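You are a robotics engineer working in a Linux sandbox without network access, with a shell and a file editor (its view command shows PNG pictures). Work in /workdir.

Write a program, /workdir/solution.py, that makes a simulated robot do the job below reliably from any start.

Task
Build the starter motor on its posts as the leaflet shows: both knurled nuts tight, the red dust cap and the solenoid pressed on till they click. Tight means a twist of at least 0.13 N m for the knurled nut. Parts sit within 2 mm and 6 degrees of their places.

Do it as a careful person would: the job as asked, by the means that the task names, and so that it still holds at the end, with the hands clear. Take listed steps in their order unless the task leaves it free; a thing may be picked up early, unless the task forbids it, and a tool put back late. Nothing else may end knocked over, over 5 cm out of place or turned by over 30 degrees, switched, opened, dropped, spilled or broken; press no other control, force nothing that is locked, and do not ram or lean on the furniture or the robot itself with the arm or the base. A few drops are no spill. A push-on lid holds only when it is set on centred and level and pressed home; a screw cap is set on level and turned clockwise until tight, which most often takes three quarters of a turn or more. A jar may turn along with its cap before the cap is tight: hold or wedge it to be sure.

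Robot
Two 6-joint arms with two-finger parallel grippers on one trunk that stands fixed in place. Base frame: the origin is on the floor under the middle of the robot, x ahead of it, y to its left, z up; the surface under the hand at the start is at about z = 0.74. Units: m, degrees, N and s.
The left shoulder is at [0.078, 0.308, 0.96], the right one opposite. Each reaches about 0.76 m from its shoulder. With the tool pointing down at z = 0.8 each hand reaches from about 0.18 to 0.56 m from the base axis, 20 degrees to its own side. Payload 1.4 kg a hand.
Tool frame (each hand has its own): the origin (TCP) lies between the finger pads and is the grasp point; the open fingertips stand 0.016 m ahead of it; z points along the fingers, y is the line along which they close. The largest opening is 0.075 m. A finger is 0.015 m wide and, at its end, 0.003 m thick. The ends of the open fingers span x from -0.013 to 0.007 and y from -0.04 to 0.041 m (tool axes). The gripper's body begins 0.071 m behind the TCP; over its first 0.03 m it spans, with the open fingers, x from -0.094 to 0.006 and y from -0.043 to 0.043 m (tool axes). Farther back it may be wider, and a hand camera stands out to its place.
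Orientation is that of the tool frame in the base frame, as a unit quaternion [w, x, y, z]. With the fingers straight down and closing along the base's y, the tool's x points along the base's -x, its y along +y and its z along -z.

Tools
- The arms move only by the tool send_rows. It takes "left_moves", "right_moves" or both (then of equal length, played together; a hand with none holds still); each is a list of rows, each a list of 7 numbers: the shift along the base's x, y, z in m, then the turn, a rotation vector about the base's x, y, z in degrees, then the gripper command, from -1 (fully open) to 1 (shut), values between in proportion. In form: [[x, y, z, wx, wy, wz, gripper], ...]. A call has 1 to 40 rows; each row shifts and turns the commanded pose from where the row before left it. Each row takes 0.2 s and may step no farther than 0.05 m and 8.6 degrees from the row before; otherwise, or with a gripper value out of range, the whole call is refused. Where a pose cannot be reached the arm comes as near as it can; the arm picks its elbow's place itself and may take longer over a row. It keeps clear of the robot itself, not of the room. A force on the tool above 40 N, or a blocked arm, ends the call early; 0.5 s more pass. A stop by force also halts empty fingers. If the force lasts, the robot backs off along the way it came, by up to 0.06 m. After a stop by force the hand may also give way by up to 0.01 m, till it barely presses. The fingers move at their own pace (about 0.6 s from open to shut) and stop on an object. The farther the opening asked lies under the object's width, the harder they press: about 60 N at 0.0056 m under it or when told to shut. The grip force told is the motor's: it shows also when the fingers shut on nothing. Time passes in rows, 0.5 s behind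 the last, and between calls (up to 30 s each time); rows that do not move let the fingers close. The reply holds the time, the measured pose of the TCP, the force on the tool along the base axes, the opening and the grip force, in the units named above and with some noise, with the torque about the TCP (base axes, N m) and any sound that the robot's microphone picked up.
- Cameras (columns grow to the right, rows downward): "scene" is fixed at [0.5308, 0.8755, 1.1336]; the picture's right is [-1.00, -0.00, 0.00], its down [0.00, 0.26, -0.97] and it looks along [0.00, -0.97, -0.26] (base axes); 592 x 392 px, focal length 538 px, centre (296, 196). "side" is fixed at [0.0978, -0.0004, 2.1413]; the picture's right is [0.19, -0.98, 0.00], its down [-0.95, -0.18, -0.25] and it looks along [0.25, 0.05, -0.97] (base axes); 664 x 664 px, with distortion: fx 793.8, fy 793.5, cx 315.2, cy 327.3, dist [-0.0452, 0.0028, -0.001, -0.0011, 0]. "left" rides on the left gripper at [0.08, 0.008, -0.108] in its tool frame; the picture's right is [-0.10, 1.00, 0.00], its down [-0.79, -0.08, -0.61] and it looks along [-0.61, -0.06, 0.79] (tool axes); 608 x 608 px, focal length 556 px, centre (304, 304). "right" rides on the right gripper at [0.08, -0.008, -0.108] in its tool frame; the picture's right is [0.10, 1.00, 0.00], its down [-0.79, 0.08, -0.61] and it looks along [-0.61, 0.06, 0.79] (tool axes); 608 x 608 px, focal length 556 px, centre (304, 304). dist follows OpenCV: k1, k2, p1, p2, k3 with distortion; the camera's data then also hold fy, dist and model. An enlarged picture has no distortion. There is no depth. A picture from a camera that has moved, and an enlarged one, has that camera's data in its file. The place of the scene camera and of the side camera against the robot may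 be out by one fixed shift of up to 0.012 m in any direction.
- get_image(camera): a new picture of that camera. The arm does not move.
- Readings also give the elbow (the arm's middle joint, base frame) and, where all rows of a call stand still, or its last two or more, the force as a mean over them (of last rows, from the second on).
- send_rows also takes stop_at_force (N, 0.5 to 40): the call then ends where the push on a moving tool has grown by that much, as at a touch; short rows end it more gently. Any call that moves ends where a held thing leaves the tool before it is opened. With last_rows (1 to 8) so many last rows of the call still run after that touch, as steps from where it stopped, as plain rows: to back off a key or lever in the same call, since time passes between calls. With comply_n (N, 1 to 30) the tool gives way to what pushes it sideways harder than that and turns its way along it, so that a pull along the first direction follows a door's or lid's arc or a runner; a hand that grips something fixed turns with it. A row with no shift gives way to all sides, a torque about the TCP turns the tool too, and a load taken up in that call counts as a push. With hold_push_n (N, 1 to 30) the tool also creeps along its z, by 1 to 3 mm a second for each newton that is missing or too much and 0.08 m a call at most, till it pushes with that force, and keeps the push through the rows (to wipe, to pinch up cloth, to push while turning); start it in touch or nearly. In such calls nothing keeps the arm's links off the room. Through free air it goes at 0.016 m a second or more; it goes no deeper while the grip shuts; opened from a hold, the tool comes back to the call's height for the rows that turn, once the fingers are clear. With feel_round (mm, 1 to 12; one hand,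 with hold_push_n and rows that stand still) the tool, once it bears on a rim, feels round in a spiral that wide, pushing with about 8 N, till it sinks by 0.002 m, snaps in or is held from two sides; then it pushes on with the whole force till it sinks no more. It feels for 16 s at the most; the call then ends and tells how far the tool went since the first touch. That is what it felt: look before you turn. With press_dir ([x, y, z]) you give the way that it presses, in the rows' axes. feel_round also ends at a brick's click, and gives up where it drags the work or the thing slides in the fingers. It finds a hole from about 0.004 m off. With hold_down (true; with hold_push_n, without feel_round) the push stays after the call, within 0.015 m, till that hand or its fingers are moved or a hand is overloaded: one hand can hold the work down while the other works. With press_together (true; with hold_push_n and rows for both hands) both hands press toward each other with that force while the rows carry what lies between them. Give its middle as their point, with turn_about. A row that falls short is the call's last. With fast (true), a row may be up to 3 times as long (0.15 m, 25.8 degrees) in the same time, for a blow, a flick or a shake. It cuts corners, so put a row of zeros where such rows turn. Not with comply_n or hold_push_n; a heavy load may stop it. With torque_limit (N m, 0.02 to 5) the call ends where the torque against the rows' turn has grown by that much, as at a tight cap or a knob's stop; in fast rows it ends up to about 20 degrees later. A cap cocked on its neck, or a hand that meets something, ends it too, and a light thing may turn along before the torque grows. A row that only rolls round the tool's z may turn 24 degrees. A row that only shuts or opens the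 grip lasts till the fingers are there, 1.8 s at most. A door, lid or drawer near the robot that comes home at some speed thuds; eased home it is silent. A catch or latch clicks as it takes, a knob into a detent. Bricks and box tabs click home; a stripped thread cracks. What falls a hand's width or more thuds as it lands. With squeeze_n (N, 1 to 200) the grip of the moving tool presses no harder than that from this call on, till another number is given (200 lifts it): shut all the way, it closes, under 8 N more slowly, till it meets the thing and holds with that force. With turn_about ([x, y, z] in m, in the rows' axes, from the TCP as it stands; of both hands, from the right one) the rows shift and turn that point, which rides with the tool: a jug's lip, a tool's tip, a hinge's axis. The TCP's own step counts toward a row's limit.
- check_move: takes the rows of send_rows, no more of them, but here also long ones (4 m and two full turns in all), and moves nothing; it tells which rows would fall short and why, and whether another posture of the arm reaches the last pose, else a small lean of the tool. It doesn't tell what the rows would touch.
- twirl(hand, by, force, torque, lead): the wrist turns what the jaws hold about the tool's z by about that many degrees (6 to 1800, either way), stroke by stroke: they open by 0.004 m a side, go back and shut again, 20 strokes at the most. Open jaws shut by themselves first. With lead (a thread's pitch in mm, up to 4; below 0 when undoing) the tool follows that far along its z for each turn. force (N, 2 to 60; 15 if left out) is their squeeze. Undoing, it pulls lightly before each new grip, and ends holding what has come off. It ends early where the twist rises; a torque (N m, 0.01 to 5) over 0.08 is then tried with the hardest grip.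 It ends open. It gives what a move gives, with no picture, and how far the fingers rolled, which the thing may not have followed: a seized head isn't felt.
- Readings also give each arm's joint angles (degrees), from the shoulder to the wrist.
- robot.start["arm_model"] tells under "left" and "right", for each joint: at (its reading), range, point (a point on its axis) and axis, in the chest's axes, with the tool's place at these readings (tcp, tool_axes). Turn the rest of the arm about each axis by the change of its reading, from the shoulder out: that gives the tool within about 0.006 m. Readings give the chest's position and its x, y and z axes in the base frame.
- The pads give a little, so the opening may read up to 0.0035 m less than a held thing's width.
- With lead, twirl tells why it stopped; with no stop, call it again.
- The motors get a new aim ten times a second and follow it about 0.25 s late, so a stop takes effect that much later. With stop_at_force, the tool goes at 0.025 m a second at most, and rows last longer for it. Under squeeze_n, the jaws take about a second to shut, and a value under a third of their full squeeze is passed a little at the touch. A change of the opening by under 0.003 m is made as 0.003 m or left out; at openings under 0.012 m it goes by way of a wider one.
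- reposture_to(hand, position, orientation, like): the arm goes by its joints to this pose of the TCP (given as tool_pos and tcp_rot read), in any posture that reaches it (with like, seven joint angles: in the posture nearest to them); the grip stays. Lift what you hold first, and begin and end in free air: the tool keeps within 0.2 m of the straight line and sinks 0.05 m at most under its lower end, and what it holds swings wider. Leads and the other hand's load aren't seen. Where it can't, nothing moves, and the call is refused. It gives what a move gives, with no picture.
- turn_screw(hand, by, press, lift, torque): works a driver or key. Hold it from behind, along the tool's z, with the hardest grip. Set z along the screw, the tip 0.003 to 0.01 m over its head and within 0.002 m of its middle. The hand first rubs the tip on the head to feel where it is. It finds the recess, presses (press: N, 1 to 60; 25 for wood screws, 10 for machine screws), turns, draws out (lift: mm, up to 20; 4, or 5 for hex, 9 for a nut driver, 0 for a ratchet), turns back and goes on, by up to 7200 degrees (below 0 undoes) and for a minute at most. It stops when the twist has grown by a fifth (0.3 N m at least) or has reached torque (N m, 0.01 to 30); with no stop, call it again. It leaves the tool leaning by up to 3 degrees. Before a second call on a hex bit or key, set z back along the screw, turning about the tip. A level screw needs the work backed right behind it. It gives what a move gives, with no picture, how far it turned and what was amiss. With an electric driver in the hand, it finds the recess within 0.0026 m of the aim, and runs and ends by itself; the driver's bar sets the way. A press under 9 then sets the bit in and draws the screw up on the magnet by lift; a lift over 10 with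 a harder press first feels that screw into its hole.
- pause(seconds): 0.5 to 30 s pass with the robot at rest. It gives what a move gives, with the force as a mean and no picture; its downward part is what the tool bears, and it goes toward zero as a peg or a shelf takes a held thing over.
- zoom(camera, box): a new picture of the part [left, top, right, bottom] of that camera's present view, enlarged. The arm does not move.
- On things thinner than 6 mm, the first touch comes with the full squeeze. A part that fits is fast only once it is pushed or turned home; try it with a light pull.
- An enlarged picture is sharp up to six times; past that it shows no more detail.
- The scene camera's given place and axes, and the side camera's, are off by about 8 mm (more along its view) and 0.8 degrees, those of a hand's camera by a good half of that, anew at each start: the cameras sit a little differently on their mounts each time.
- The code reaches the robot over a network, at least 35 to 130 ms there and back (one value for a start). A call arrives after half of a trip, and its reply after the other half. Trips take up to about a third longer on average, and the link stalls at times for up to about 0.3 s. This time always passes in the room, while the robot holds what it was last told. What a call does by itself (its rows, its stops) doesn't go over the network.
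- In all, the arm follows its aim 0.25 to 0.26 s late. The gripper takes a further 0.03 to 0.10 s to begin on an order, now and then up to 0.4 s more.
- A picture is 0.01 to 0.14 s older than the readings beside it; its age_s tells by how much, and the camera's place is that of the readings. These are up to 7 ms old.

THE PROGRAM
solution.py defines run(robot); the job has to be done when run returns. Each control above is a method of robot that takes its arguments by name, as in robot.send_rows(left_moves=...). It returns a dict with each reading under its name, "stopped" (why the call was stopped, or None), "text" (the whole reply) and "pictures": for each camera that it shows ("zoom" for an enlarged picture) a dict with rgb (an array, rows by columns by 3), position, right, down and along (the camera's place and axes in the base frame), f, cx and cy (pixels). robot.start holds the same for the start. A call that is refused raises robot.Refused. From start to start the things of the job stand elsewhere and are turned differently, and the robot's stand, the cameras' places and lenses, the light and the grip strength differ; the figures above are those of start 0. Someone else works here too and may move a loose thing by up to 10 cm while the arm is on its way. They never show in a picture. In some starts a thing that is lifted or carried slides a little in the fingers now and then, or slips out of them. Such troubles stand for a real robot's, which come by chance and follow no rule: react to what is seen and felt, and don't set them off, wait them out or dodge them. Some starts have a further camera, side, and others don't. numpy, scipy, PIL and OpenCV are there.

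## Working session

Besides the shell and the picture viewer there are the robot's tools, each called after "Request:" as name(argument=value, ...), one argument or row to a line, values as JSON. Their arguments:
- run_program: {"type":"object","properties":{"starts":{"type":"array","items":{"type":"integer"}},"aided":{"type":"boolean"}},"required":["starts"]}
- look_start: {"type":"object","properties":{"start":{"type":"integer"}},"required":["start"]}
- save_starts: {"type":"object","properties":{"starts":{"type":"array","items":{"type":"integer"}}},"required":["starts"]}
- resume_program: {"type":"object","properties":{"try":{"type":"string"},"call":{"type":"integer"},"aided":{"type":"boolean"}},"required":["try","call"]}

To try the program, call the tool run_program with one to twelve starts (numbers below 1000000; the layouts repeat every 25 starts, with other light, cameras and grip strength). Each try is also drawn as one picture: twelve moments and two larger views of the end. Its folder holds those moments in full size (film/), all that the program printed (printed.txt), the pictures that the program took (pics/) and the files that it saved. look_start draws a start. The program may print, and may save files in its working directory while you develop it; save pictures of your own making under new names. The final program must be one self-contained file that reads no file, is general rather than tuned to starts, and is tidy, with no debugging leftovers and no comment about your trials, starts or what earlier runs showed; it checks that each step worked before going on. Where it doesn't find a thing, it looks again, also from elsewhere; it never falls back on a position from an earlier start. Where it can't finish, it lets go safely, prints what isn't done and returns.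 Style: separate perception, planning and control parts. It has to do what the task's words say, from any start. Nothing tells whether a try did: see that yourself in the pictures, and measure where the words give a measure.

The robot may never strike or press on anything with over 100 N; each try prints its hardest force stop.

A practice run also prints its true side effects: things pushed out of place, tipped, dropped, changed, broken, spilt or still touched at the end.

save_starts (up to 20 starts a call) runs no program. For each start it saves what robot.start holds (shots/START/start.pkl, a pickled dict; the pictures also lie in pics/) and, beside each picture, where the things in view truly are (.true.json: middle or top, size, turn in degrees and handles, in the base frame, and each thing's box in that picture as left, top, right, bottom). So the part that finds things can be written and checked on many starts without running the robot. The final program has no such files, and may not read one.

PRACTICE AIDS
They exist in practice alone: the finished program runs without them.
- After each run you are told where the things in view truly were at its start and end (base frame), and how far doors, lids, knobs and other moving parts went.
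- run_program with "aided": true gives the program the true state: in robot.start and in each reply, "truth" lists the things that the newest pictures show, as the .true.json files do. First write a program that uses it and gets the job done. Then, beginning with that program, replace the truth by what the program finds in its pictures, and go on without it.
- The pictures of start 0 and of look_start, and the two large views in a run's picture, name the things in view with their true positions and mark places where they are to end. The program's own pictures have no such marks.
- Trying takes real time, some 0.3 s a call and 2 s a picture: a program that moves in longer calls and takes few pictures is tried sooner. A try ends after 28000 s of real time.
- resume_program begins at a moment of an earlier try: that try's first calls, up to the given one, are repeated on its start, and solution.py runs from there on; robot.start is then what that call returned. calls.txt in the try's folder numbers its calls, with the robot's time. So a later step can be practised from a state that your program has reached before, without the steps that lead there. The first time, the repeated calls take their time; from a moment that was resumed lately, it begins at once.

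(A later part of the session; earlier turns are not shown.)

```bash
cd /workdir; cat src/d_parts.py src/e_fitting.py
```

```text
from c_solids import *
from collections import namedtuple

BOARD_THICKNESS = 12 * MM
BOARD_HALF = np.array([0.15, 0.275])
STUD, SEAT, PIN_CIRCLE = 38.0, -58.0, 13.7
FULL_OPENING = 75 * MM
FINGER_SECTIONS = np.array([(16, 5.4, -5.45, 2.7), (5.5, 5.6, -14.9, 4.35), (-14.5, 7.4, -28.9, 6.55),
                            (-36, 7.4, -51.4, 15.6), (-51.5, 7.4, -77.4, 22), (-71, 7.4, -96, 25)])


def finger_shape(side):
    """A finger in the tool frame, its pad at y = 0. Each section gives z, front x, back x and thickness."""
    outlines = [[(front, 0, z), (front, side * thick, z), (back, side * thick, z), (back, 0, z)]
                for z, front, back, thick in FINGER_SECTIONS]
    return Shape([Block(a, b, "black") for a, b in zip(outlines, outlines[1:])])


FINGERS = {side: finger_shape(side) for side in (-1, 1)}
GRIPPER_BODY = Shape([box(-95, 7, -46, 46, -91, -70, "black"), box(-93, -73, -16, 16, -112, -91, "black"),
                      Tube(29, -195, -91, "black", at=(-44, 0))])
CAMERA_BODY = Shape([box(-20, 76, -12, 12, -131, -119, "black"),
                     Block(*([(x, y, z) for x, z in ((89, -105), (104, -120), (85, -139), (70, -124))]
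                             for y in (-22, 22)), "black")])


def gripper_bodies(tool, width):
    return [(FINGERS[side], tool @ pose(p=EY * side * width / 2)) for side in (-1, 1)] + [(GRIPPER_BODY, tool)]


def housing_shape():
    """The housing on its posts. Its frame is the bench frame: z up from the board along the motor's axis."""
    slot, seat_slot, seat = (-90, 27), (90, 45), (0, SEAT)
    solids = [Tube(32, 53, 63, "steel", 26.25, (0.4, 0.5, 0, 1.2), notch=slot),
              Tube(32, 43, 53, "steel", 19.75, (0.5, 0.4), notch=slot),
              Tube(26.25, 43, 54, "steel", 18.55, (0, 0, 0, 1.2), notch=slot),
              Tube(22.4, 7.6, 43, "steel", 18.55, (1,)), Tube(18.55, 7.6, 11, "steel", 5.5),
              Tube(23, 54, 63, "steel", 11.35, (0.4, 0.4, 0, 1.2), at=seat, notch=seat_slot),
              Tube(23, 43, 54, "steel", 5.6, (0.5, 0.4), at=seat, notch=seat_slot),
              Tube(9.9, 0, 43, "black", at=(0, -64))]
    for k in (-1, 1):
        post = (k * 53, 0)
        solids += [Tube(2.9, 54, 170, "steel", bevels=(0, 1), at=(k * STUD, 0)), Tube(9.9, 0, 43, "black", at=post),
                   Tube(10.95, 43, 54, "steel", 5.4, (0.4, 0.4), at=post),
                   Tube(5, 43, 56, "steel", bevels=(0, 1), at=post),
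                   box(k * 30, k * 46, -9.05, 9.05, 43, 54, "steel"), box(k * 6.6, k * 15.5, -41, -28, 43, 62.7, "steel")]
    return Shape(solids, slot=SLOT)


SLOT = box(-6.55, 6.55, -56, -16, 45, 63.5, "steel")
HOUSING = housing_shape()
HOLDER = Shape([Tube(13, 0, 40, "white", 5.3, (0, 0.4, 0, 0.5))])

# A place to grip: its width and extent along the part's axis (mm), where its middle lies in the tool's x and y
# (mm), and the turns about the part's axis at which it exists (None: all round).
Hold = namedtuple("Hold", "width z0 z1 at turns", defaults=((0, 0), None))


class Kind:
    """A kind of part. period is the turn after which it looks the same (0: any); flips: the same upside down."""

    def __init__(self, name, solids, holds, grams, period=0, flips=False, squeeze=40, stands=True, lying_tilt=90):
        self.name, self.shape, self.holds = name, Shape(solids), holds
        self.grams, self.period, self.flips, self.squeeze = grams, period, flips, squeeze
        self.stands, self.lying_tilt = stands, lying_tilt
        self.height = self.shape.skin[:, 2].max()


def fork_solids():
    solids = [box(-12, 31.5, -4, 4, 0, 4.3, "white"), box(-0.25, 7.3, -6.1, 6.1, 4.3, 16, "white"),
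              prism([(-11.8, 8.2), (-11.8, -8.2), (-15.7, -3.65), (-15.7, 3.65)], 0, 4.3, "white")]
    for k in (-1, 1):
        solids += [prism([(-31.5, k * 15.1), (-19.5, k * 15.1), (-22.7, k * 11.6), (-31.5, k * 11.6)], 0, 4.3, "white"),
                   prism([(-19.5, k * 15.1), (-11.8, k * 8.2), (-15.7, k * 3.65), (-22.7, k * 11.6)], 0, 4.3, "white")]
    return solids


def walls(width, z0, z1, radius):
    return [Hold(width, z0, z1, (0, k * radius)) for k in (-1, 1)]


QUARTERS, THIRDS = (0, 90, 180, 270), (0, 120, 240)
PINION = Kind("pinion drive", [Tube(13, 0, 14, "dark", 5.3, rough=1.2), Tube(18, 14, 34, "brass", 5.3, (0.4, 0.4)),
                               Tube(11, 34, 42, "dark", 5.25, (0, 0.3, 0, 1.5))],
              [Hold(22, 34, 42), Hold(36, 14, 34)], 100)
FORK = Kind("shift fork", fork_solids(),
            [Hold(7.55, 4.3, 16, (0, -3.5), (90,)), Hold(7.55, 4.3, 16, (0, 3.5), (270,)),
             Hold(12.2, 4.3, 16, (3.5, 0), (0,)), Hold(12.2, 4.3, 16, (-3.5, 0), (180,))], 5, period=360,
            lying_tilt=0)
RING = Kind("ring gear", [Tube(26, 0, 3.2, "blue", 5.3, (1.2, 0, 0, 1.5)), Tube(26, 3.2, 20, "blue", 22.2, (0, 0.4, 0, 1)),
                          Tube(22.2, 3.2, 16, "blue", 21.4, rough=0.5)], [Hold(52, 1.5, 20), *walls(3.8, 5, 20, 24.1)], 50)
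CARRIER = Kind("planet carrier", [Tube(5, 0, 56, "steel", bevels=(1,)), Tube(18.7, 56, 59, "steel", bevels=(0.3, 0.3))]
               + [Tube(2.2, 59, 67, "steel", bevels=(0, 0.6), at=heading(a)[:2] * PIN_CIRCLE) for a in THIRDS],
               [Hold(37.4, 56, 59), Hold(10, 1, 56)], 50, period=120, stands=False, lying_tilt=76)
PLANET = Kind("planet gear", [Tube(7.9, 0, 8, "dark", 2.5, rough=0.6)], [Hold(16, 0, 8)], 10, flips=True, squeeze=25)
COVER = Kind("gear cover plate", [Tube(22, 0, 3, "brass", 5.5, (1,)), Tube(26, 3, 5, "brass", 5.5, (0.3, 0.3)),
                                  Tube(10, 5, 13, "brass", 5.5, (0, 0.3, 0, 1.5))], [Hold(20, 5, 13)], 40,
             lying_tilt=0)
ARMATURE = Kind("armature", [Tube(5.3, 0, 9, "dark", rough=0.5), Tube(5, 9, 24.5, "steel"),
                             Tube(18.7, 24.5, 32, "copper", rough=0.5), Tube(21.2, 32, 64, "dark", rough=0.4),
                             Tube(18.7, 64, 71, "copper", rough=0.5), Tube(12.3, 71, 87, "copper", rough=0.3),
                             Tube(4, 87, 102, "steel", bevels=(0, 1.2))],
                [Hold(24.6, 71, 87), Hold(42.4, 32, 64), Hold(8, 87, 101)], 200, stands=False)
FRAME = Kind("field frame", [Tube(30, 0, 80, "black", 26.36, (0.4, 0.4, 1.2, 1.2)),
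                             Tube(26.36, 14, 66, "black", 22.2, (0, 0, 1.2, 1.2))],
             [Hold(60, 0, 80), *walls(3.64, 66, 80, 28.2)], 200, squeeze=60)
BRUSH_PLATE = Kind("brush plate", [Tube(26, 0, 3, "brown", 13.2, (1,)), Tube(30, 3, 5.3, "brown", 13.2, (0.3, 0.3))]
                   + [box(14.6, 23.6, -5, 5, 5.3, 14, "brass", yaw=a) for a in QUARTERS]
                   + [box(12.8, 14.6, -3.7, 3.7, 7.5, 13, "black", yaw=a) for a in QUARTERS],
                   [Hold(47.2, 5.3, 14, turns=QUARTERS), Hold(60, 3, 5.3)], 30, period=90, lying_tilt=0)
BRACKET = Kind("end bracket", [Tube(30, 0, 10, "steel", 26.5, (0.4, 0.3)), Tube(30, 10, 14, "steel", 4.26, (0.3, 0.4)),
                               Tube(10, 14, 24, "steel", 4.26, (0, 0.4))]
               + [Tube(8, 9.5, 14, "steel", 3.4, (0.3, 0.3), at=(k * STUD, 0), notch=(90 + 90 * k, 40)) for k in (-1, 1)]
               + [box(k * 28, k * 33, -6.5, 6.5, 9.5, 14, "steel") for k in (-1, 1)],
               [Hold(20, 14, 24), Hold(60, 0, 14)], 60, period=180, lying_tilt=0)
CAP = Kind("dust cap", [Tube(13, 0, 9.5, "red", 10, (0.3, 0.2)), Tube(13, 9.5, 12, "red", 0, (0.2, 1))],
           [Hold(26, 0, 11)], 5, squeeze=20)
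NUT = Kind("knurled nut", [Tube(9, 0, 12, "brass", 3.3, rough=0.3)], [Hold(18, 0, 12)], 15, flips=True, squeeze=25)
PLUNGER = Kind("solenoid plunger", [Tube(11, 0, 34, "steel", bevels=(0.5, 1.3)), Tube(4, 34, 45, "steel", bevels=(0, 1.2))],
               [Hold(22, 0, 33), Hold(8, 34, 44)], 60)
SPRING = Kind("return spring", [Tube(6.3, 0, 22, "dark", 5, rough=0.3)], [Hold(12.6, 0, 22)], 5, flips=True, squeeze=15)
SOLENOID = Kind("solenoid", [Tube(21, 0, 48, "brass", 11.3, (0.4, 0.4, 2)), Tube(20, 48, 62, "black", 0, (0, 1.8))]
                + [Tube(5, 62, 65, "copper", at=(k * 10, 0), rough=0.3) for k in (-1, 1)]
                + [Tube(3.3, 65, 73, "copper", at=(k * 10, 0)) for k in (-1, 1)], [Hold(42, 0, 48)], 150, squeeze=60)
KINDS = (PINION, FORK, RING, CARRIER, PLANET, COVER, ARMATURE, FRAME, BRUSH_PLATE, BRACKET, CAP, NUT, PLUNGER, SPRING,
         SOLENOID)

# A step of the leaflet. seat: x, y, z (mm) and turn of the part in the bench frame. gates: for each tight spot on
# the way down, the height of the part's foot there, the height on the part that meets it, and the play (mm).
# slide: how far above its seat the part is guided well enough to be let go.
Step = namedtuple("Step", "kind seat gates slide")
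STEPS = [Step(PINION, (0, 0, 11, 0), [(40, 14, 1.5)], 22),
         Step(FORK, (0, -27.3, 45, -90), [(58.7, 4, 0.6), (53, 0, 0.6)], 8),
         Step(RING, (0, 0, 54, 0), [(63, 0, 1.5)], 4),
         Step(CARRIER, (0, 0, 1, 0), [(57.2, 0, 2.0)], 36),
         *[Step(PLANET, (*heading(a)[:2] * PIN_CIRCLE, 60, 0), [(74, 0, 1.2), (68, 0, 0.8)], 11) for a in THIRDS],
         Step(COVER, (0, 0, 71, 0), [(74, 0, 1.5)], 0),
         Step(ARMATURE, (0, 0, 60, 0), [(84, 0, 1.5)], 4),
         Step(FRAME, (0, 0, 63, 0), [(170, 0, 4), (110, 14, 2.0), (76, 0, 1.3)], 4),
         Step(BRUSH_PLATE, (0, 0, 140, 45), [(147, 0, 0.9)], 0),
         Step(BRACKET, (0, 0, 145, 0), [(160.5, 9.5, 1.0)], 4),
         Step(CAP, (0, 0, 159, 0), [(169, 0, 1.0)], 0),
         *[Step(NUT, (k * STUD, 0, 159, 0), [(170, 0, 1.0)], 0) for k in (1, -1)],
         Step(PLUNGER, (0, SEAT, 54, 0), [(63, 0, 1.4)], 3),
         Step(SPRING, (0, SEAT, 88, 0), [(99, 0, 1.8)], 4),
         Step(SOLENOID, (0, SEAT, 63, 0), [(110, 0, 4), (88, 0, 2.5)], 0)]


def seat_pose(step):
    return pose(turn(EZ, step.seat[3]), np.array(step.seat[:3]) * MM)
from d_parts import *

EDGE_BIAS = 0.08 * MM


class View:
    """A picture with its camera's pose (x right, y down, z ahead)."""

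    def __init__(self, rgb, f, centre, camera):
        self.rgb, self.f, self.centre, self.camera = rgb, f, np.array(centre, float), camera
        self.size = np.array(rgb.shape[1::-1])
        self.doubt, self.doubt_point = np.zeros((6, 6)), np.zeros(3)
        self._levels = {}

    @property
    def eye(self):
        return self.camera[:3, 3]

    def project(self, points):
        local = (np.asarray(points) - self.eye) @ self.camera[:3, :3]
        return local[..., :2] / np.maximum(local[..., 2:], 1e-3) * self.f + self.centre

    def rays(self, pixels):
        flat = (np.asarray(pixels, float) - self.centre) / self.f
        return np.concatenate([flat, np.ones_like(flat[..., :1])], -1) @ self.camera[:3, :3].T

    def on_level(self, pixels, z):
        rays = self.rays(pixels)
        return self.eye + rays * ((z - self.eye[2]) / np.minimum(rays[..., 2:], -1e-3))

    def pixel_size(self, point):
        return max((point - self.eye) @ self.camera[:3, 2], 0.02) / self.f

    def shows(self, pixels, border=3):
        return ((pixels > border) & (pixels < self.size - border)).all(-1)

    def gradients(self, level):
        """Colour gradients of the picture shrunk by 2**level, in units of its noise floor."""
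        if level not in self._levels:
            image = np.log(self.rgb.astype(np.float32) + 30)
            if level:
                image = cv2.resize(image, None, fx=0.5 ** level, fy=0.5 ** level, interpolation=cv2.INTER_AREA)
            image = cv2.GaussianBlur(image, (0, 0), 0.7 if level else 0.9)
            gx, gy = cv2.Scharr(image, -1, 1, 0) / 32, cv2.Scharr(image, -1, 0, 1) / 32
            floor = max(3.0 * np.median(np.sqrt((gx[::3, ::3] ** 2 + gy[::3, ::3] ** 2).sum(2))), 0.016)
            self._levels[level] = np.dstack([gx, gy]) / min(floor, 0.04)
        return self._levels[level]

    def find_edges(self, pixels, normals, spread):
        """Offsets (pixels) along the normals to the likeliest edges near by, and how distinct those are (0 to 1)."""
        level = int(np.clip(math.log2(max(np.median(spread), 1) / 1.6), 0, 3))
        scale = 2 ** level
        reach = int(min(3 * np.max(spread) / scale + 2, 24))
        steps = np.arange(-reach, reach + 1, dtype=np.float32)
        spots = ((pixels / scale - 0.5)[:, None] + normals[:, None] * steps[:, None]).astype(np.float32)
        g = cv2.remap(self.gradients(level), spots[..., 0], spots[..., 1], cv2.INTER_LINEAR)
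        nx, ny = (normals[:, None, k:k + 1].astype(np.float32) for k in (0, 1))
        across = ((g[..., :3] * nx + g[..., 3:] * ny) ** 2).sum(2)
        aligned = across / ((g ** 2).sum(2) + 1e-6)
        g = np.sqrt(across)
        before, here, after = g[:, :-2], g[:, 1:-1], g[:, 2:]
        offsets = (steps[1:-1] + 0.5 * (after - before) / np.maximum(2 * here - before - after, 1e-6)) * scale
        distinct = (across / (across + 1) * aligned ** 3)[:, 1:-1] * ((here >= before) & (here > after))
        merit = distinct * np.sqrt(here) / (1 + (offsets / spread[:, None]) ** 2 / 2) ** 2
        rows, best = np.arange(len(pixels)), merit.argmax(1)
        found = distinct[rows, best]
        return np.where(found > 0, offsets[rows, best], 0.0), found


def seen_edges(shape, T, view, occluders=(), most=600):
    """The edge points of a shape at pose T that a view shows, in the shape's frame."""
    edges = shape.outline(apply(inv(T), view.eye), most)
    points = apply(T, edges[0])
    keep = view.shows(view.project(points)) & ((points - view.eye) @ view.camera[:3, 2] > 0.03)
    keep[keep] = ~hidden(view.eye, points[keep], occluders)
    return [e[keep] for e in edges]


def project_edges(view, T, points, tangents):
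    """World points, their pixels, the edges' normals in the picture, and pixels moved along those per metre."""
    world = apply(T, points)
    R = view.camera[:3, :3]
    local, along = (world - view.eye) @ R, tangents @ T[:3, :3].T @ R
    flat = local[:, :2] / local[:, 2:]
    direction = along[:, :2] - flat * along[:, 2:]
    normals = direction[:, ::-1] * [1, -1] / (np.linalg.norm(direction, axis=1, keepdims=True) + 1e-9)
    rates = np.c_[normals, -(normals * flat).sum(1)] * (view.f / local[:, 2:]) @ R.T
    return world, flat * view.f + view.centre, normals, rates


def stiffness(shift, tilt, R=None):
    """Information matrix of a pose from its spreads (mm, degrees; one or three values) along the axes R."""
    spreads = np.r_[np.broadcast_to(shift, 3) * MM, np.radians(np.broadcast_to(tilt, 3))]
    axes = np.kron(np.eye(2), np.eye(3) if R is None else R)
    return axes @ np.diag(spreads ** -2.0) @ axes.T


def carried(offset):
    """Turns a small motion (shift, turn) about one point into the same motion about the point offset from it."""
    M = np.eye(6)
    M[:3, 3:] = np.cross(offset, np.eye(3))
    return M


def nudged(T, motion, point):
    return shifted(turned_about(T, rot(motion[3:]), point), motion[:3])


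def motion_between(A, B, point):
    """The small motion about a point that takes pose A to pose B."""
    M = B @ inv(A)
    return np.r_[apply(M, point) - point, rotvec(M[:3, :3])]


class Fit:
    """A fitted pose, the share of its edges that each view bears out, and its information about a point."""

    def __init__(self, T, scores, counts, information, point, seen_at):
        self.T, self.scores, self.counts = T, np.array(scores), np.array(counts)
        self.information, self.point, self.seen_at = information, point, seen_at
        self.count = self.counts.sum()
        self.score = self.scores @ self.counts / max(self.count, 1)

    def covariance(self, point):
        M = carried(point - self.point)
        return M @ np.linalg.inv(self.information) @ M.T


def view_doubt(view, shape, point):
    """Covariance of where a view puts a shape that no number of edges makes smaller."""
    ray = point - view.eye
    M = carried(point - view.doubt_point)
    doubt = M @ view.doubt @ M.T + np.diag([EDGE_BIAS ** 2] * 3 + [(EDGE_BIAS / shape.radius) ** 2] * 3)
    doubt[:3, :3] += np.outer(ray, ray) * (1.5 * EDGE_BIAS / shape.radius) ** 2
    return doubt


def match_edges(view, T, edges, spread):
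    """For each edge point: the picture's nearest edge, how distinct that is, the search width and a weight."""
    points, tangents, rough, contour = edges
    world, pixels, normals, _ = project_edges(view, T, points, tangents)
    size = view.pixel_size(world.mean(0))
    width = np.hypot(max(spread / size, 1.0), rough / size)
    offsets, distinct = view.find_edges(pixels, normals, width)
    return pixels + normals * offsets[:, None], distinct, width, np.where(contour, 1.0, 0.6)


def fit_pose(shape, start, views, prior, occluders=(), slack=2.0, pivot=None, expected=None, most=600, finest=0.12,
             edges=None):
    """Pulls a shape's edges onto the edges of the views. slack (mm) is how far off the start may be.

    prior is the information matrix about the pose expected (the start if left out), for shifts of the pivot
    (in the shape's frame) and turns about it. Each view may see the shape a little off, as its doubt allows."""
    pivot = shape.middle if pivot is None else pivot
    expected = start if expected is None else expected
    T, information, offsets = start, prior, np.zeros((len(views), 6))
    scores, counts = np.zeros(len(views)), np.zeros(len(views))
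    finest = max(finest * MM, min(view.pixel_size(apply(T, shape.middle)) for view in views))
    stages = max(int(math.log(finest / (slack * MM)) / math.log(0.62) + 0.6), 0)
    spreads = [slack * MM * 0.62 ** k for k in range(stages)] + [finest] * 2
    M = carried(T[:3, :3] @ (pivot - shape.middle))
    doubts = [M @ view_doubt(view, shape, apply(T, shape.middle)) @ M.T for view in views]
    given, edges = edges, [edges] * len(views)
    for stage, spread in enumerate(spreads):
        seen_at = [nudged(T, offset, apply(T, pivot)) for offset in offsets]
        if given is None and (stage % 3 == 0 or stage == len(spreads) - 1):
            edges = [seen_edges(shape, at, view, occluders, most) for view, at in zip(views, seen_at)]
        matches = {k: match_edges(view, seen_at[k], edges[k], spread)
                   for k, view in enumerate(views) if len(edges[k][0]) > 3}
        for _ in range(2):
            centre = apply(T, pivot)
            information, pull = prior.copy(), -prior @ motion_between(expected, T, apply(expected, pivot))
            terms, scores[:], counts[:] = {}, 0, 0
            for k, (targets, distinct, width, weight) in matches.items():
                world, pixels, normals, rates = project_edges(views[k], nudged(T, offsets[k], centre), *edges[k][:2])
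                residual = ((targets - pixels) * normals).sum(1)
                J = np.c_[rates, np.cross(world - centre, rates)]
                w = distinct * weight / (1 + (residual / width) ** 2) ** 1.5 / (2 * width) ** 2
                H = (J.T * w) @ J
                K = np.linalg.inv(np.eye(6) + H @ doubts[k])
                terms[k] = K @ H, K @ (J.T @ (w * residual) + H @ offsets[k])
                information, pull = information + terms[k][0], pull + terms[k][1]
                borne = np.minimum(distinct * 1.5, 1) / (1 + (residual / width / 1.5) ** 4)
                scores[k], counts[k] = borne @ weight / weight.sum(), len(weight)
            step = np.linalg.solve(information, pull)
            T = nudged(T, step, centre)
            for k, (H, b) in terms.items():
                offsets[k] = doubts[k] @ (b - H @ step)
    centre = apply(T, pivot)
    return Fit(T, scores, counts, information, centre, [nudged(T, offset, centre) for offset in offsets])


def orientation_maps(view, level):
    """For each of eight edge directions, how well each pixel of the shrunk picture shows an edge that way."""
    key = ("orientation", level)
    if key not in view._levels:
        g = view.gradients(level)
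        total = (g ** 2).sum(2)
        maps = []
        for a in np.arange(8) * np.pi / 8:
            across = ((g[..., :3] * math.cos(a) + g[..., 3:] * math.sin(a)) ** 2).sum(2)
            maps.append(across / (across + 3) * (across / (total + 1e-6)) ** 4)
        maps = np.array(maps, np.float32)
        clutter = cv2.blur(maps.mean(0), (9, 9))
        view._levels[key] = np.pad(maps - clutter, ((0, 0), (128, 128), (128, 128)))
    return view._levels[key]


def slide_search(shape, T, view, reach, occluders=(), grain=0.7, most=150, edges=None):
    """Slides a shape across the picture by up to reach (mm); gives the best match's merit and shift in pixels."""
    size = view.pixel_size(apply(T, shape.middle))
    level = int(np.clip(round(math.log2(grain * MM / size)), 0, 3))
    scale = 2 ** level
    points, tangents, _, contour = edges or seen_edges(shape, T, view, occluders, most)
    if len(points) < 8:
        return 0.0, np.zeros(2)
    _, pixels, normals, _ = project_edges(view, T, points, tangents)
    maps = orientation_maps(view, level)
    w = int(np.clip(reach * MM / size / scale, 1, 120))
    bins = np.round(np.arctan2(normals[:, 1], normals[:, 0]) * 8 / np.pi).astype(int) % 8
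    spots = np.clip(pixels / scale, 0, view.size / scale - 1).astype(int) + 128
    total = np.zeros((2 * w + 1, 2 * w + 1), np.float32)
    for k, (u, v), outer in zip(bins.tolist(), spots.tolist(), contour.tolist()):
        patch = maps[k, v - w:v + w + 1, u - w:u + w + 1]
        total += patch if outer else 0.6 * patch
    v, u = np.unravel_index(total.argmax(), total.shape)
    return total[v, u] / np.where(contour, 1.0, 0.6).sum(), np.array([u - w, v - w], float) * scale


def slid(T, view, shift, point, level=False):
    """The pose moved so that point goes by shift pixels: at the same depth, or with level at the same height."""
    pixel = view.project(point) + shift
    if level:
        return shifted(T, view.on_level(pixel, point[2]) - point)
    return shifted(T, view.eye + view.rays(pixel) * ((point - view.eye) @ view.camera[:3, 2]) - point)


def swung(T, view, shift, point):
    """The pose turned about the camera so that point goes by shift pixels."""
    return turned_about(T, aligning(point - view.eye, view.rays(view.project(point) + shift)), view.eye)
```

```bash
cd /workdir; cat src/f_calibration.py src/g_world.py src/h_grasps.py
```

```text
from e_fitting import *
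from b_kinematics import *

Posture = namedtuple("Posture", "hand q lash")
USUAL_PLAY = 0.13
ARM_SCATTER = np.diag([(0.55 * MM) ** 2] * 3 + [math.radians(0.14) ** 2] * 3)


def camera_pose(picture):
    axes = np.column_stack([picture["right"], picture["down"], picture["along"]])
    return pose(Rotation.from_matrix(axes).as_matrix(), picture["position"])


def view_of(picture, camera=None):
    return View(picture["rgb"], picture["f"], (picture["cx"], picture["cy"]),
                camera_pose(picture) if camera is None else camera)


class Calibration:
    """Where the hands, their cameras and the bench truly are, learnt from pictures by a Kalman filter.

    For each hand the state holds the joints' offsets (degrees), the play of the first joint (degrees) and the error
    of the camera's mount (mm, degrees); then come the bench's position (mm) and turn (degrees)."""

    def __init__(self, start):
        self.given_mounts = {hand: inv(arm_chain(hand, joint_reading(start, hand))[0])
                             @ camera_pose(start["pictures"][hand]) for hand in HANDS}
        self.state = np.r_[np.zeros(26), 400, 0, 740 + BOARD_THICKNESS / MM, 0]
        spreads = 2 * [1.0, 0.7, 1.0, 1.7, 1.7, 1.7, 0.05, 3, 3, 4.5, 0.3, 0.3, 0.3] + [200, 200, 2, 10]
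        self.covariance = np.diag(np.square(spreads, dtype=float))

    def of_hand(self, hand, state=None):
        return (self.state if state is None else state)[13 * HANDS.index(hand):][:13]

    def offsets(self, hand, lash=0.0, state=None):
        mine = self.of_hand(hand, state)
        return mine[:6] - np.eye(6)[0] * lash * (USUAL_PLAY + mine[6])

    def mount(self, hand, state=None):
        mine = self.of_hand(hand, state)
        return self.given_mounts[hand] @ pose(rot(np.radians(mine[10:])), mine[7:10] * MM)

    def tool(self, posture, state=None):
        return arm_chain(posture.hand, posture.q + self.offsets(posture.hand, posture.lash, state))[0]

    def camera(self, posture, state=None):
        return self.tool(posture, state) @ self.mount(posture.hand, state)

    def bench(self, state=None):
        x, y, z, yaw = (self.state if state is None else state)[26:]
        return pose(turn(EZ, yaw), np.array([x, y, z]) * MM)

    def guess_bench(self, T):
        self.state[[26, 27, 29]] = *T[:2, 3] / MM, yaw_of(T[:3, 0])

    def slopes(self, error_of, state, hand):
        error, slopes = error_of(state), np.zeros((6, len(state)))
        for k in [*range(13 * HANDS.index(hand), 13 * HANDS.index(hand) + 13), 26, 27, 28, 29]:
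            slopes[:, k] = (error_of(state + 0.01 * np.eye(len(state))[k]) - error) / 0.01
        return error, slopes

    def correct(self, error_of, noise, hand):
        """Takes in one measurement unless it is far out. Tells whether it did."""
        state = self.state
        for _ in range(2):
            error, slopes = self.slopes(error_of, state, hand)
            error = error + slopes @ (self.state - state)
            weight = np.linalg.inv(slopes @ self.covariance @ slopes.T + noise)
            gain = self.covariance @ slopes.T @ weight
            state = self.state - gain @ error
        if error @ weight @ error > 60:
            return False
        self.state, self.covariance = state, self.covariance - gain @ slopes @ self.covariance
        return True

    def learn_bench(self, posture, view, fit):
        """Learns from where a hand's camera saw the housing."""
        seen = inv(view.camera) @ fit.T
        return self.correct(lambda state: motion_between(self.camera(posture, state) @ seen, self.bench(state), fit.point),
                            fit.covariance(fit.point) + ARM_SCATTER, posture.hand)

    def learn_mount(self, hand, camera, fit):
        """Learns from where a camera, taken to sit at a pose in the tool frame, saw its own fingers."""
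        seen = inv(camera) @ fit.T
        return self.correct(lambda state: motion_between(self.mount(hand, state) @ seen, np.eye(4), fit.point),
                            fit.covariance(fit.point), hand)

    def doubt(self, posture, point):
        """Covariance of where a hand's camera puts a point against the bench."""
        seen = inv(self.camera(posture)) @ self.bench()
        _, slopes = self.slopes(lambda state: motion_between(self.camera(posture, state) @ seen, self.bench(state), point),
                                self.state, posture.hand)
        return slopes @ self.covariance @ slopes.T + ARM_SCATTER


def finger_pair(width):
    """The ends of both fingers as one shape in the tool frame."""
    return Shape([solid.placed(pose(p=EY * side * width / 2)) for side in (-1, 1) for solid in FINGERS[side].solids[:4]])


def fit_fingers(view, width, reach):
    """Finds a hand's own fingers in a view whose camera pose is given in the tool frame."""
    shape = finger_pair(width)
    points, tangents, rough, contour = seen_edges(shape, np.eye(4), view, most=2000)
    keep = contour & (points[:, 2] > -45 * MM)
    edges = [e[keep] for e in (points, tangents, rough, contour)]
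    starts = []
    for nearer in np.linspace(-reach, reach, 7) * MM:
        T = pose(p=unit(view.eye) * nearer)
        merit, shift = slide_search(shape, T, view, reach, edges=edges, grain=0.4)
        starts.append((merit, slid(T, view, shift, T[:3, 3])))
    start = max(starts, key=lambda s: s[0])[1]
    return fit_pose(shape, start, [view], stiffness(12, 0.4), slack=1.5, pivot=view.eye, expected=np.eye(4), edges=edges)
from b_kinematics import *
from d_parts import *

ROOMY = 14 * MM
MOUNT = Shape([box(20, 130, -420, 420, 780, 838, "black")]
              + [Tube(65, 838, 1010, "black", at=(60, k * 300)) for k in (-1, 1)])


class Thing:
    """A part, where it was last seen."""

    def __init__(self, kind, T, score=1.0):
        self.kind, self.T, self.score = kind, T, score

    @property
    def body(self):
        return self.kind.shape, self.T

    @property
    def middle(self):
        return apply(self.T, self.kind.shape.middle)


class World:
    """What is known of the work place, in the base frame."""

    def __init__(self, bench):
        self.bench, self.board = bench, bench[:2, 3].copy()
        self.loose, self.built, self.fixtures = [], [], []
        self._shape = 0, HOUSING

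    @property
    def board_top(self):
        return self.bench[2, 3]

    def on_board(self, points, beyond=0.0):
        return (np.abs((points[..., :2] - self.board) @ self.bench[:2, :2]) < BOARD_HALF + beyond).all(-1)

    def ground(self, points, beyond=0.0):
        return self.board_top - BOARD_THICKNESS * ~self.on_board(points, beyond)

    def motor(self):
        return [(HOUSING, self.bench)] + [(thing.kind.shape, self.bench @ thing.T) for thing in self.built]

    def motor_shape(self):
        """The housing and all that is built on it as one shape in the bench frame."""
        if self._shape[0] != len(self.built):
            solids = [solid.placed(upright(thing.T, thing.kind.shape.middle))
                      for thing in self.built for solid in thing.kind.shape.solids if thing.kind is not FORK]
            self._shape = len(self.built), Shape(HOUSING.solids + solids, slot=SLOT)
        return self._shape[1]

    def bodies(self, without=None):
        return self.motor() + [thing.body for thing in self.loose if thing is not without] + self.fixtures


def box_distance(*sides):
    outside = np.sqrt(sum(np.maximum(side, 0) ** 2 for side in sides))
    return outside + np.minimum(functools.reduce(np.maximum, sides), 0)


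def gripper_distance(points, shut, opened):
    """Distance of points (tool frame) from the gripper, with all that its fingers sweep between two openings."""
    x, y, z = points[..., 0] / MM, np.abs(points[..., 1]) / MM, points[..., 2] / MM
    front, back, thick = (np.interp(z, FINGER_SECTIONS[::-1, 0], FINGER_SECTIONS[::-1, k]) for k in (1, 2, 3))
    finger = box_distance(np.maximum(x - front, 0.75 * (back - x)),
                          np.maximum(shut / MM / 2 - y, y - opened / MM / 2 - thick), np.abs(z + 27.5) - 43.5)
    body = box_distance(np.abs(x + 44) - 51, y - 46, np.abs(z + 85) - 15)
    motor = box_distance(np.hypot(x + 44, y) - 31, np.abs(z + 150) - 55)
    camera = np.minimum(box_distance(np.hypot(x - 87, z + 122) - 17, y - 22),
                        box_distance(np.abs(x - 30) - 50, y - 12, np.abs(z + 125) - 7))
    return np.minimum(np.minimum(finger, body), np.minimum(motor, camera)) * MM


def finger_rims():
    """Points along the edges of the end of a finger, its pad at y = 0."""
    z = np.array([16, 13.5, 11, 8, 5.5, 1, -4, -9, -14.5, -25, -36, -51.5, -71])
    front, back, thick = (np.interp(z, FINGER_SECTIONS[::-1, 0], FINGER_SECTIONS[::-1, k]) for k in (1, 2, 3))
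    return np.vstack([np.c_[x, y, z] for x in (front, back) for y in (0 * z, thick)] + [[0, 0, 16], [0, 2.7, 16]]) * MM


FINGER_RIMS = finger_rims()
BODY_CORNERS = np.array([(x, k * y, z) for k in (-1, 0, 1) for x, y, z in (
    (7, 46, -70), (-95, 46, -70), (-95, 46, -100), (89, 22, -105), (104, 22, -120), (85, 22, -139), (-44, 31, -200),
    (-75, 0, -200), (-13, 0, -200))]) * MM


def gripper_points(widths):
    """Corners and edges of the gripper at several openings, (n, m, 3)."""
    finger = FINGER_RIMS + np.multiply.outer(widths / 2, EY)[:, None]
    return np.concatenate([finger, finger * [1, -1, 1], np.broadcast_to(BODY_CORNERS, (len(widths), *BODY_CORNERS.shape))], 1)


def transformed(poses, points):
    return points @ poses[:, :3, :3].transpose(0, 2, 1) + poses[:, None, :3, 3]


def localized(poses, points):
    return (points - poses[:, None, :3, 3]) @ poses[:, :3, :3]


def ground_clearance(world, tools, opened):
    points = transformed(tools, gripper_points(np.broadcast_to(opened, len(tools))))
    return (points[..., 2] - world.ground(points, 4 * MM)).min(1)


def clearance(tools, shut, opened, bodies, load=None, enough=ROOMY):
    """For each tool pose the least distance from the bodies, up to enough. load: shape and pose of what is held."""
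    shut, opened = (np.broadcast_to(w, len(tools)) for w in (shut, opened))
    least = np.full(len(tools), enough)

    def distance(local, rows):
        d = gripper_distance(local, shut[rows, None], opened[rows, None])
        if load is not None:
            d = np.minimum(d, load[0].hull_distance(apply(inv(load[1]), local)))
        return d

    for shape, T in bodies:
        rows = np.flatnonzero(least > -MM)
        centres, radii, members = shape.clusters()
        near = distance(localized(tools[rows], apply(T, centres)), rows) < radii + least[rows, None]
        rows = rows[near.any(1)]
        if len(rows):
            points = apply(T, np.vstack([members[k] for k in np.flatnonzero(near.any(0))]))
            least[rows] = np.minimum(least[rows], distance(localized(tools[rows], points), rows).min(1))
            rows = rows[np.abs(least[rows] - 1.5 * MM) < 2.5 * MM]
        if len(rows):
            rims = transformed(inv(T) @ tools[rows], gripper_points(opened[rows]))
            least[rows] = np.minimum(least[rows], shape.distance(rims.reshape(-1, 3)).reshape(len(rows), -1).min(1))
    return least


def arm_balls(hand, q):
    """Centres and radii of balls that cover an arm."""
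    tool, joints, _ = arm_chain(hand, q)
    links = np.vstack([np.linspace(joints[1], joints[2], 4), np.linspace(joints[2], joints[3], 5)[1:], joints[4]])
    hand_balls = np.array([(-44, 0, -125, 45), (-70, 22, -80, 40), (-70, -22, -80, 40), (-15, 28, -72, 40),
                           (-15, -28, -72, 40), (30, 0, -125, 25), (87, 0, -122, 30), (-12, 26, -20, 32),
                           (-12, -26, -20, 32), (0, 0, 10, 40)]) * MM
    return np.vstack([links, apply(tool, hand_balls[:, :3])]), np.r_[np.full(len(links), 0.055), hand_balls[:, 3]]


def ball_gap(a, b):
    return (np.linalg.norm(a[0][:, None] - b[0], axis=2) - a[1][:, None] - b[1]).min()
from g_world import *

SPIN_STEP = 15
TYPICAL_SQUEEZE_COST = 0.3


def leaning_tool(azimuth, tilt):
    """Tool axes with the fingers leaning from straight down toward a heading, closing level."""
    z = heading(azimuth) * math.sin(math.radians(tilt)) - EZ * math.cos(math.radians(tilt))
    y = heading(azimuth + 90)
    return np.column_stack([cross(y, z), y, z])


def pad_contact(tool, hold):
    """Length (mm) and middle height of the line along which the pads touch a hold, allowing for a small miss."""
    heights = np.arange(hold.z0 + 0.25, hold.z1, 0.5)
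    lengths = []
    for miss in (-1.5, 1.5, 0):
        x, _, z = (apply(inv(tool), np.c_[0 * heights + hold.at[0] + miss, 0 * heights, heights] * MM) / MM).T
        front, back = (np.interp(z, FINGER_SECTIONS[::-1, 0], FINGER_SECTIONS[::-1, k]) for k in (1, 2))
        touching = (np.abs(z) < 16) & (x < front) & (x > np.maximum(back, -12))
        lengths.append(0.5 * touching.sum())
    return min(lengths), heights[touching].mean() if touching.any() else 0.0


class Grips:
    """All the ways to hold a kind of part: tool poses in its frame. Those of one group differ only by its symmetry."""

    def __init__(self, kind):
        rows, self.groups = [], 0
        for hold in kind.holds:
            span = hold.z1 - hold.z0
            heights = np.arange(hold.z0 - 4, hold.z1 + 6, 1.5) if span < 15 else np.linspace(hold.z0 + 4, hold.z1 - 4, 6)
            aims = [(0, 5)] + [(0, 13)] * (span > 11) + [(-2.5, 5), (2.5, 5)] * (kind is PLANET)
            for tilt, (aside, depth) in itertools.product(range(-130, 141, 10), aims):
                R = leaning_tool(0, tilt)
                tools = np.array([pose(R, (np.r_[hold.at, h] - R @ [aside, 0, 16 - depth]) * MM) for h in heights])
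                for tool in tools:
                    length, height = pad_contact(tool, hold)
                    if length >= min(3.5, span - 0.8):
                        cost = (1 + kind.grams / 80) * (2 / length - 0.08) + 0.15 * (depth < 10) + 0.04 * abs(aside)
                        self.add_turns(rows, kind, hold, tool, cost + 0.4 * bool(hold.at[1] and not hold.turns), height)
        self.tools, self.group, self.cost, self.width, self.contact = map(np.array, zip(*rows))

    def add_turns(self, rows, kind, hold, tool, cost, height):
        turns = np.array(hold.turns or range(0, 360, SPIN_STEP))
        tools = spins(turns) @ tool
        tried = slice(None) if kind.period else slice(1)
        width = hold.width * MM
        free = clearance(tools[tried], width + 2 * MM, width + 4 * MM, [(kind.shape, np.eye(4))], enough=MM) > 0.3 * MM
        classes = turns % kind.period if kind.period else 0 * turns
        classes = np.where(free, classes, -1)
        for same in set(classes.tolist()) - {-1}:
            for tool in tools[classes == same]:
                rows.append((tool, self.groups, cost, width, height * MM))
                if kind.flips:
                    flipped = pose(turn(EX, 180), EZ * kind.height) @ tool
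                    rows.append((flipped, self.groups, cost, width, kind.height - height * MM))
            self.groups += 1


def spins(turns):
    return np.array([pose(turn(EZ, a)) for a in turns.tolist()])


@functools.lru_cache(None)
def grips_of(kind):
    return Grips(kind)


def raised(tools, by):
    tools = np.array(tools)
    tools[..., :3, 3] += by
    return tools


def reach_cost(hand, tools):
    """How awkward tool poses are for an arm; infinite where it can't take them."""
    q, margin = solve_joints(hand, tools)
    cost = 2.0 / np.maximum(margin, 1) + 0.3 * (np.abs(q[:, 4] - 90) / 60) ** 2 + 0.1 * (q[:, 5] / 100) ** 2
    return np.where(margin > 4.5, cost, np.inf)


# How the hand comes to a part or leaves it: the grip used, how far above the pose the part is let go, the opening,
# and the straight way between the part and free air.
Access = namedtuple("Access", "cost index lift opening way")


class Site:
    """A pose of a part, and what each grip costs there. The costs are guesses until they have been checked."""

    def __init__(self, world, thing, T, step=None):
        self.world, self.thing, self.T, self.step = world, thing, T, step
        self.grips = grips_of(thing.kind)
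        self.bodies = world.bodies(without=thing) + [(MOUNT, np.eye(4))]
        self.lifts = np.unique(np.linspace(0, step.slide if step else 0, 8).round()) * MM
        self.tools = T @ self.grips.tools
        self.checked = {}
        self.costs = {hand: self.guess(hand) for hand in HANDS}

    def guess(self, hand):
        tools, kind = self.tools, self.thing.kind
        cost = np.full(len(tools), np.inf)
        rows = np.flatnonzero((np.abs(tools[:, 2, 1]) < 0.55) & (tools[:, 2, 2] < 0.2))
        cost[rows] = reach_cost(hand, tools[rows])
        rows = np.flatnonzero(np.isfinite(cost))
        cost[rows] += 0.5 * reach_cost(hand, raised(tools[rows], EZ * self.headroom()))
        above_ground = ground_clearance(self.world, tools[rows], self.grips.width[rows] + 10 * MM)
        cost[rows] += np.where(above_ground > 1.4 * MM, 2 * MM / np.maximum(above_ground, MM) - 0.05, np.inf)
        lever = np.abs(self.grips.contact - kind.height / 2) * math.hypot(*self.T[:2, 2])
        return cost + 1.5 * np.abs(tools[:, 2, 1]) + lever * kind.grams * 0.2 + TYPICAL_SQUEEZE_COST

    def headroom(self):
        """How far the part has to rise to come free."""
        if self.step is None:
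            return 30 * MM
        return (self.step.gates[0][0] - self.step.seat[2] + 15) * MM

    def best_of_groups(self, hand):
        best = np.full(self.grips.groups, np.inf)
        np.minimum.at(best, self.grips.group, self.costs[hand])
        return best

    def check(self, hand, group):
        """The best access with a grip of a group, or None where checking it has made it dearer."""
        rows = np.flatnonzero((self.grips.group == group) & np.isfinite(self.costs[hand]))
        rows = rows[np.argsort(self.costs[hand][rows])]
        if (hand, rows[0]) in self.checked:
            return self.checked[hand, rows[0]]
        rows = np.array([k for k in rows[:8] if (hand, k) not in self.checked])
        widths = self.grips.width[rows]
        least = 1.0 * MM if self.step else 2.5 * MM
        margins = (2.0, 4.0) if self.step else (5.0, 9.0)
        best = {}
        for lift, margin in itertools.product(self.lifts[::-1], margins):
            live = np.array([(lift, margin) == (self.lifts[-1], margins[0]) or k in best for k in rows])
            openings = np.minimum(widths[live] + 2 * margin * MM, FULL_OPENING)
            room = clearance(raised(self.tools[rows[live]], EZ * lift), widths[live], openings, self.bodies, enough=8 * MM)
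            for k, opening, space in zip(rows[live], openings, room):
                cost = least / max(space, 1e-4) * 1.5 + 1.2 * lift / max(self.lifts[-1], 15 * MM) + 0.1 * (margin == margins[0])
                if space > least and (k not in best or cost < best[k][0]):
                    best[k] = cost, lift, opening
        for k in rows:
            way = self.way_out(hand, k, *best[k][1:]) if k in best else None
            self.costs[hand][k] += np.inf if way is None else best[k][0] - TYPICAL_SQUEEZE_COST
            self.checked[hand, k] = None if way is None else Access(self.costs[hand][k], k, *best[k][1:], way)
        return None

    def way_out(self, hand, index, lift, opening):
        """The shortest straight way that takes the open hand from the part into free air."""
        tool = raised(self.tools[index], EZ * lift)
        closing = tool[:3, 1]
        bodies = self.bodies + [(self.thing.kind.shape, self.T)]
        lengths = np.array([4, 10, 18, 28, 40, 55, 75, 100, 130]) * MM
        for direction in (unit(EZ - closing[2] * closing), -tool[:3, 2]):
            tools = raised(np.tile(tool, (len(lengths), 1, 1)), np.outer(lengths, direction))
            room = clearance(tools, opening, opening, bodies)
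            good = (np.minimum.accumulate(room) > 0.7 * MM) & (np.minimum.accumulate(solve_joints(hand, tools)[1]) > 3)
            good &= (room > 10 * MM) & (lengths > 25 * MM)
            if good.any():
                return direction * lengths[good.argmax()]
        return None


Transfer = namedtuple("Transfer", "cost hand source target take give")


def transfer_costs(source, target):
    style = np.zeros(source.grips.groups)
    style[source.grips.group] = source.grips.cost
    return np.array([style + source.best_of_groups(hand) + target.best_of_groups(hand) for hand in HANDS])


def best_transfer(source, target, at_most=np.inf):
    """The cheapest way to carry a part from one site to another in one grip."""
    while True:
        costs = transfer_costs(source, target)
        side, group = np.unravel_index(costs.argmin(), costs.shape)
        if not costs[side, group] < at_most:
            return None
        give = target.check(HANDS[side], group)
        take = give and source.check(HANDS[side], group)
        if take:
            return Transfer(costs[side, group], HANDS[side], source, target, take, give)
```

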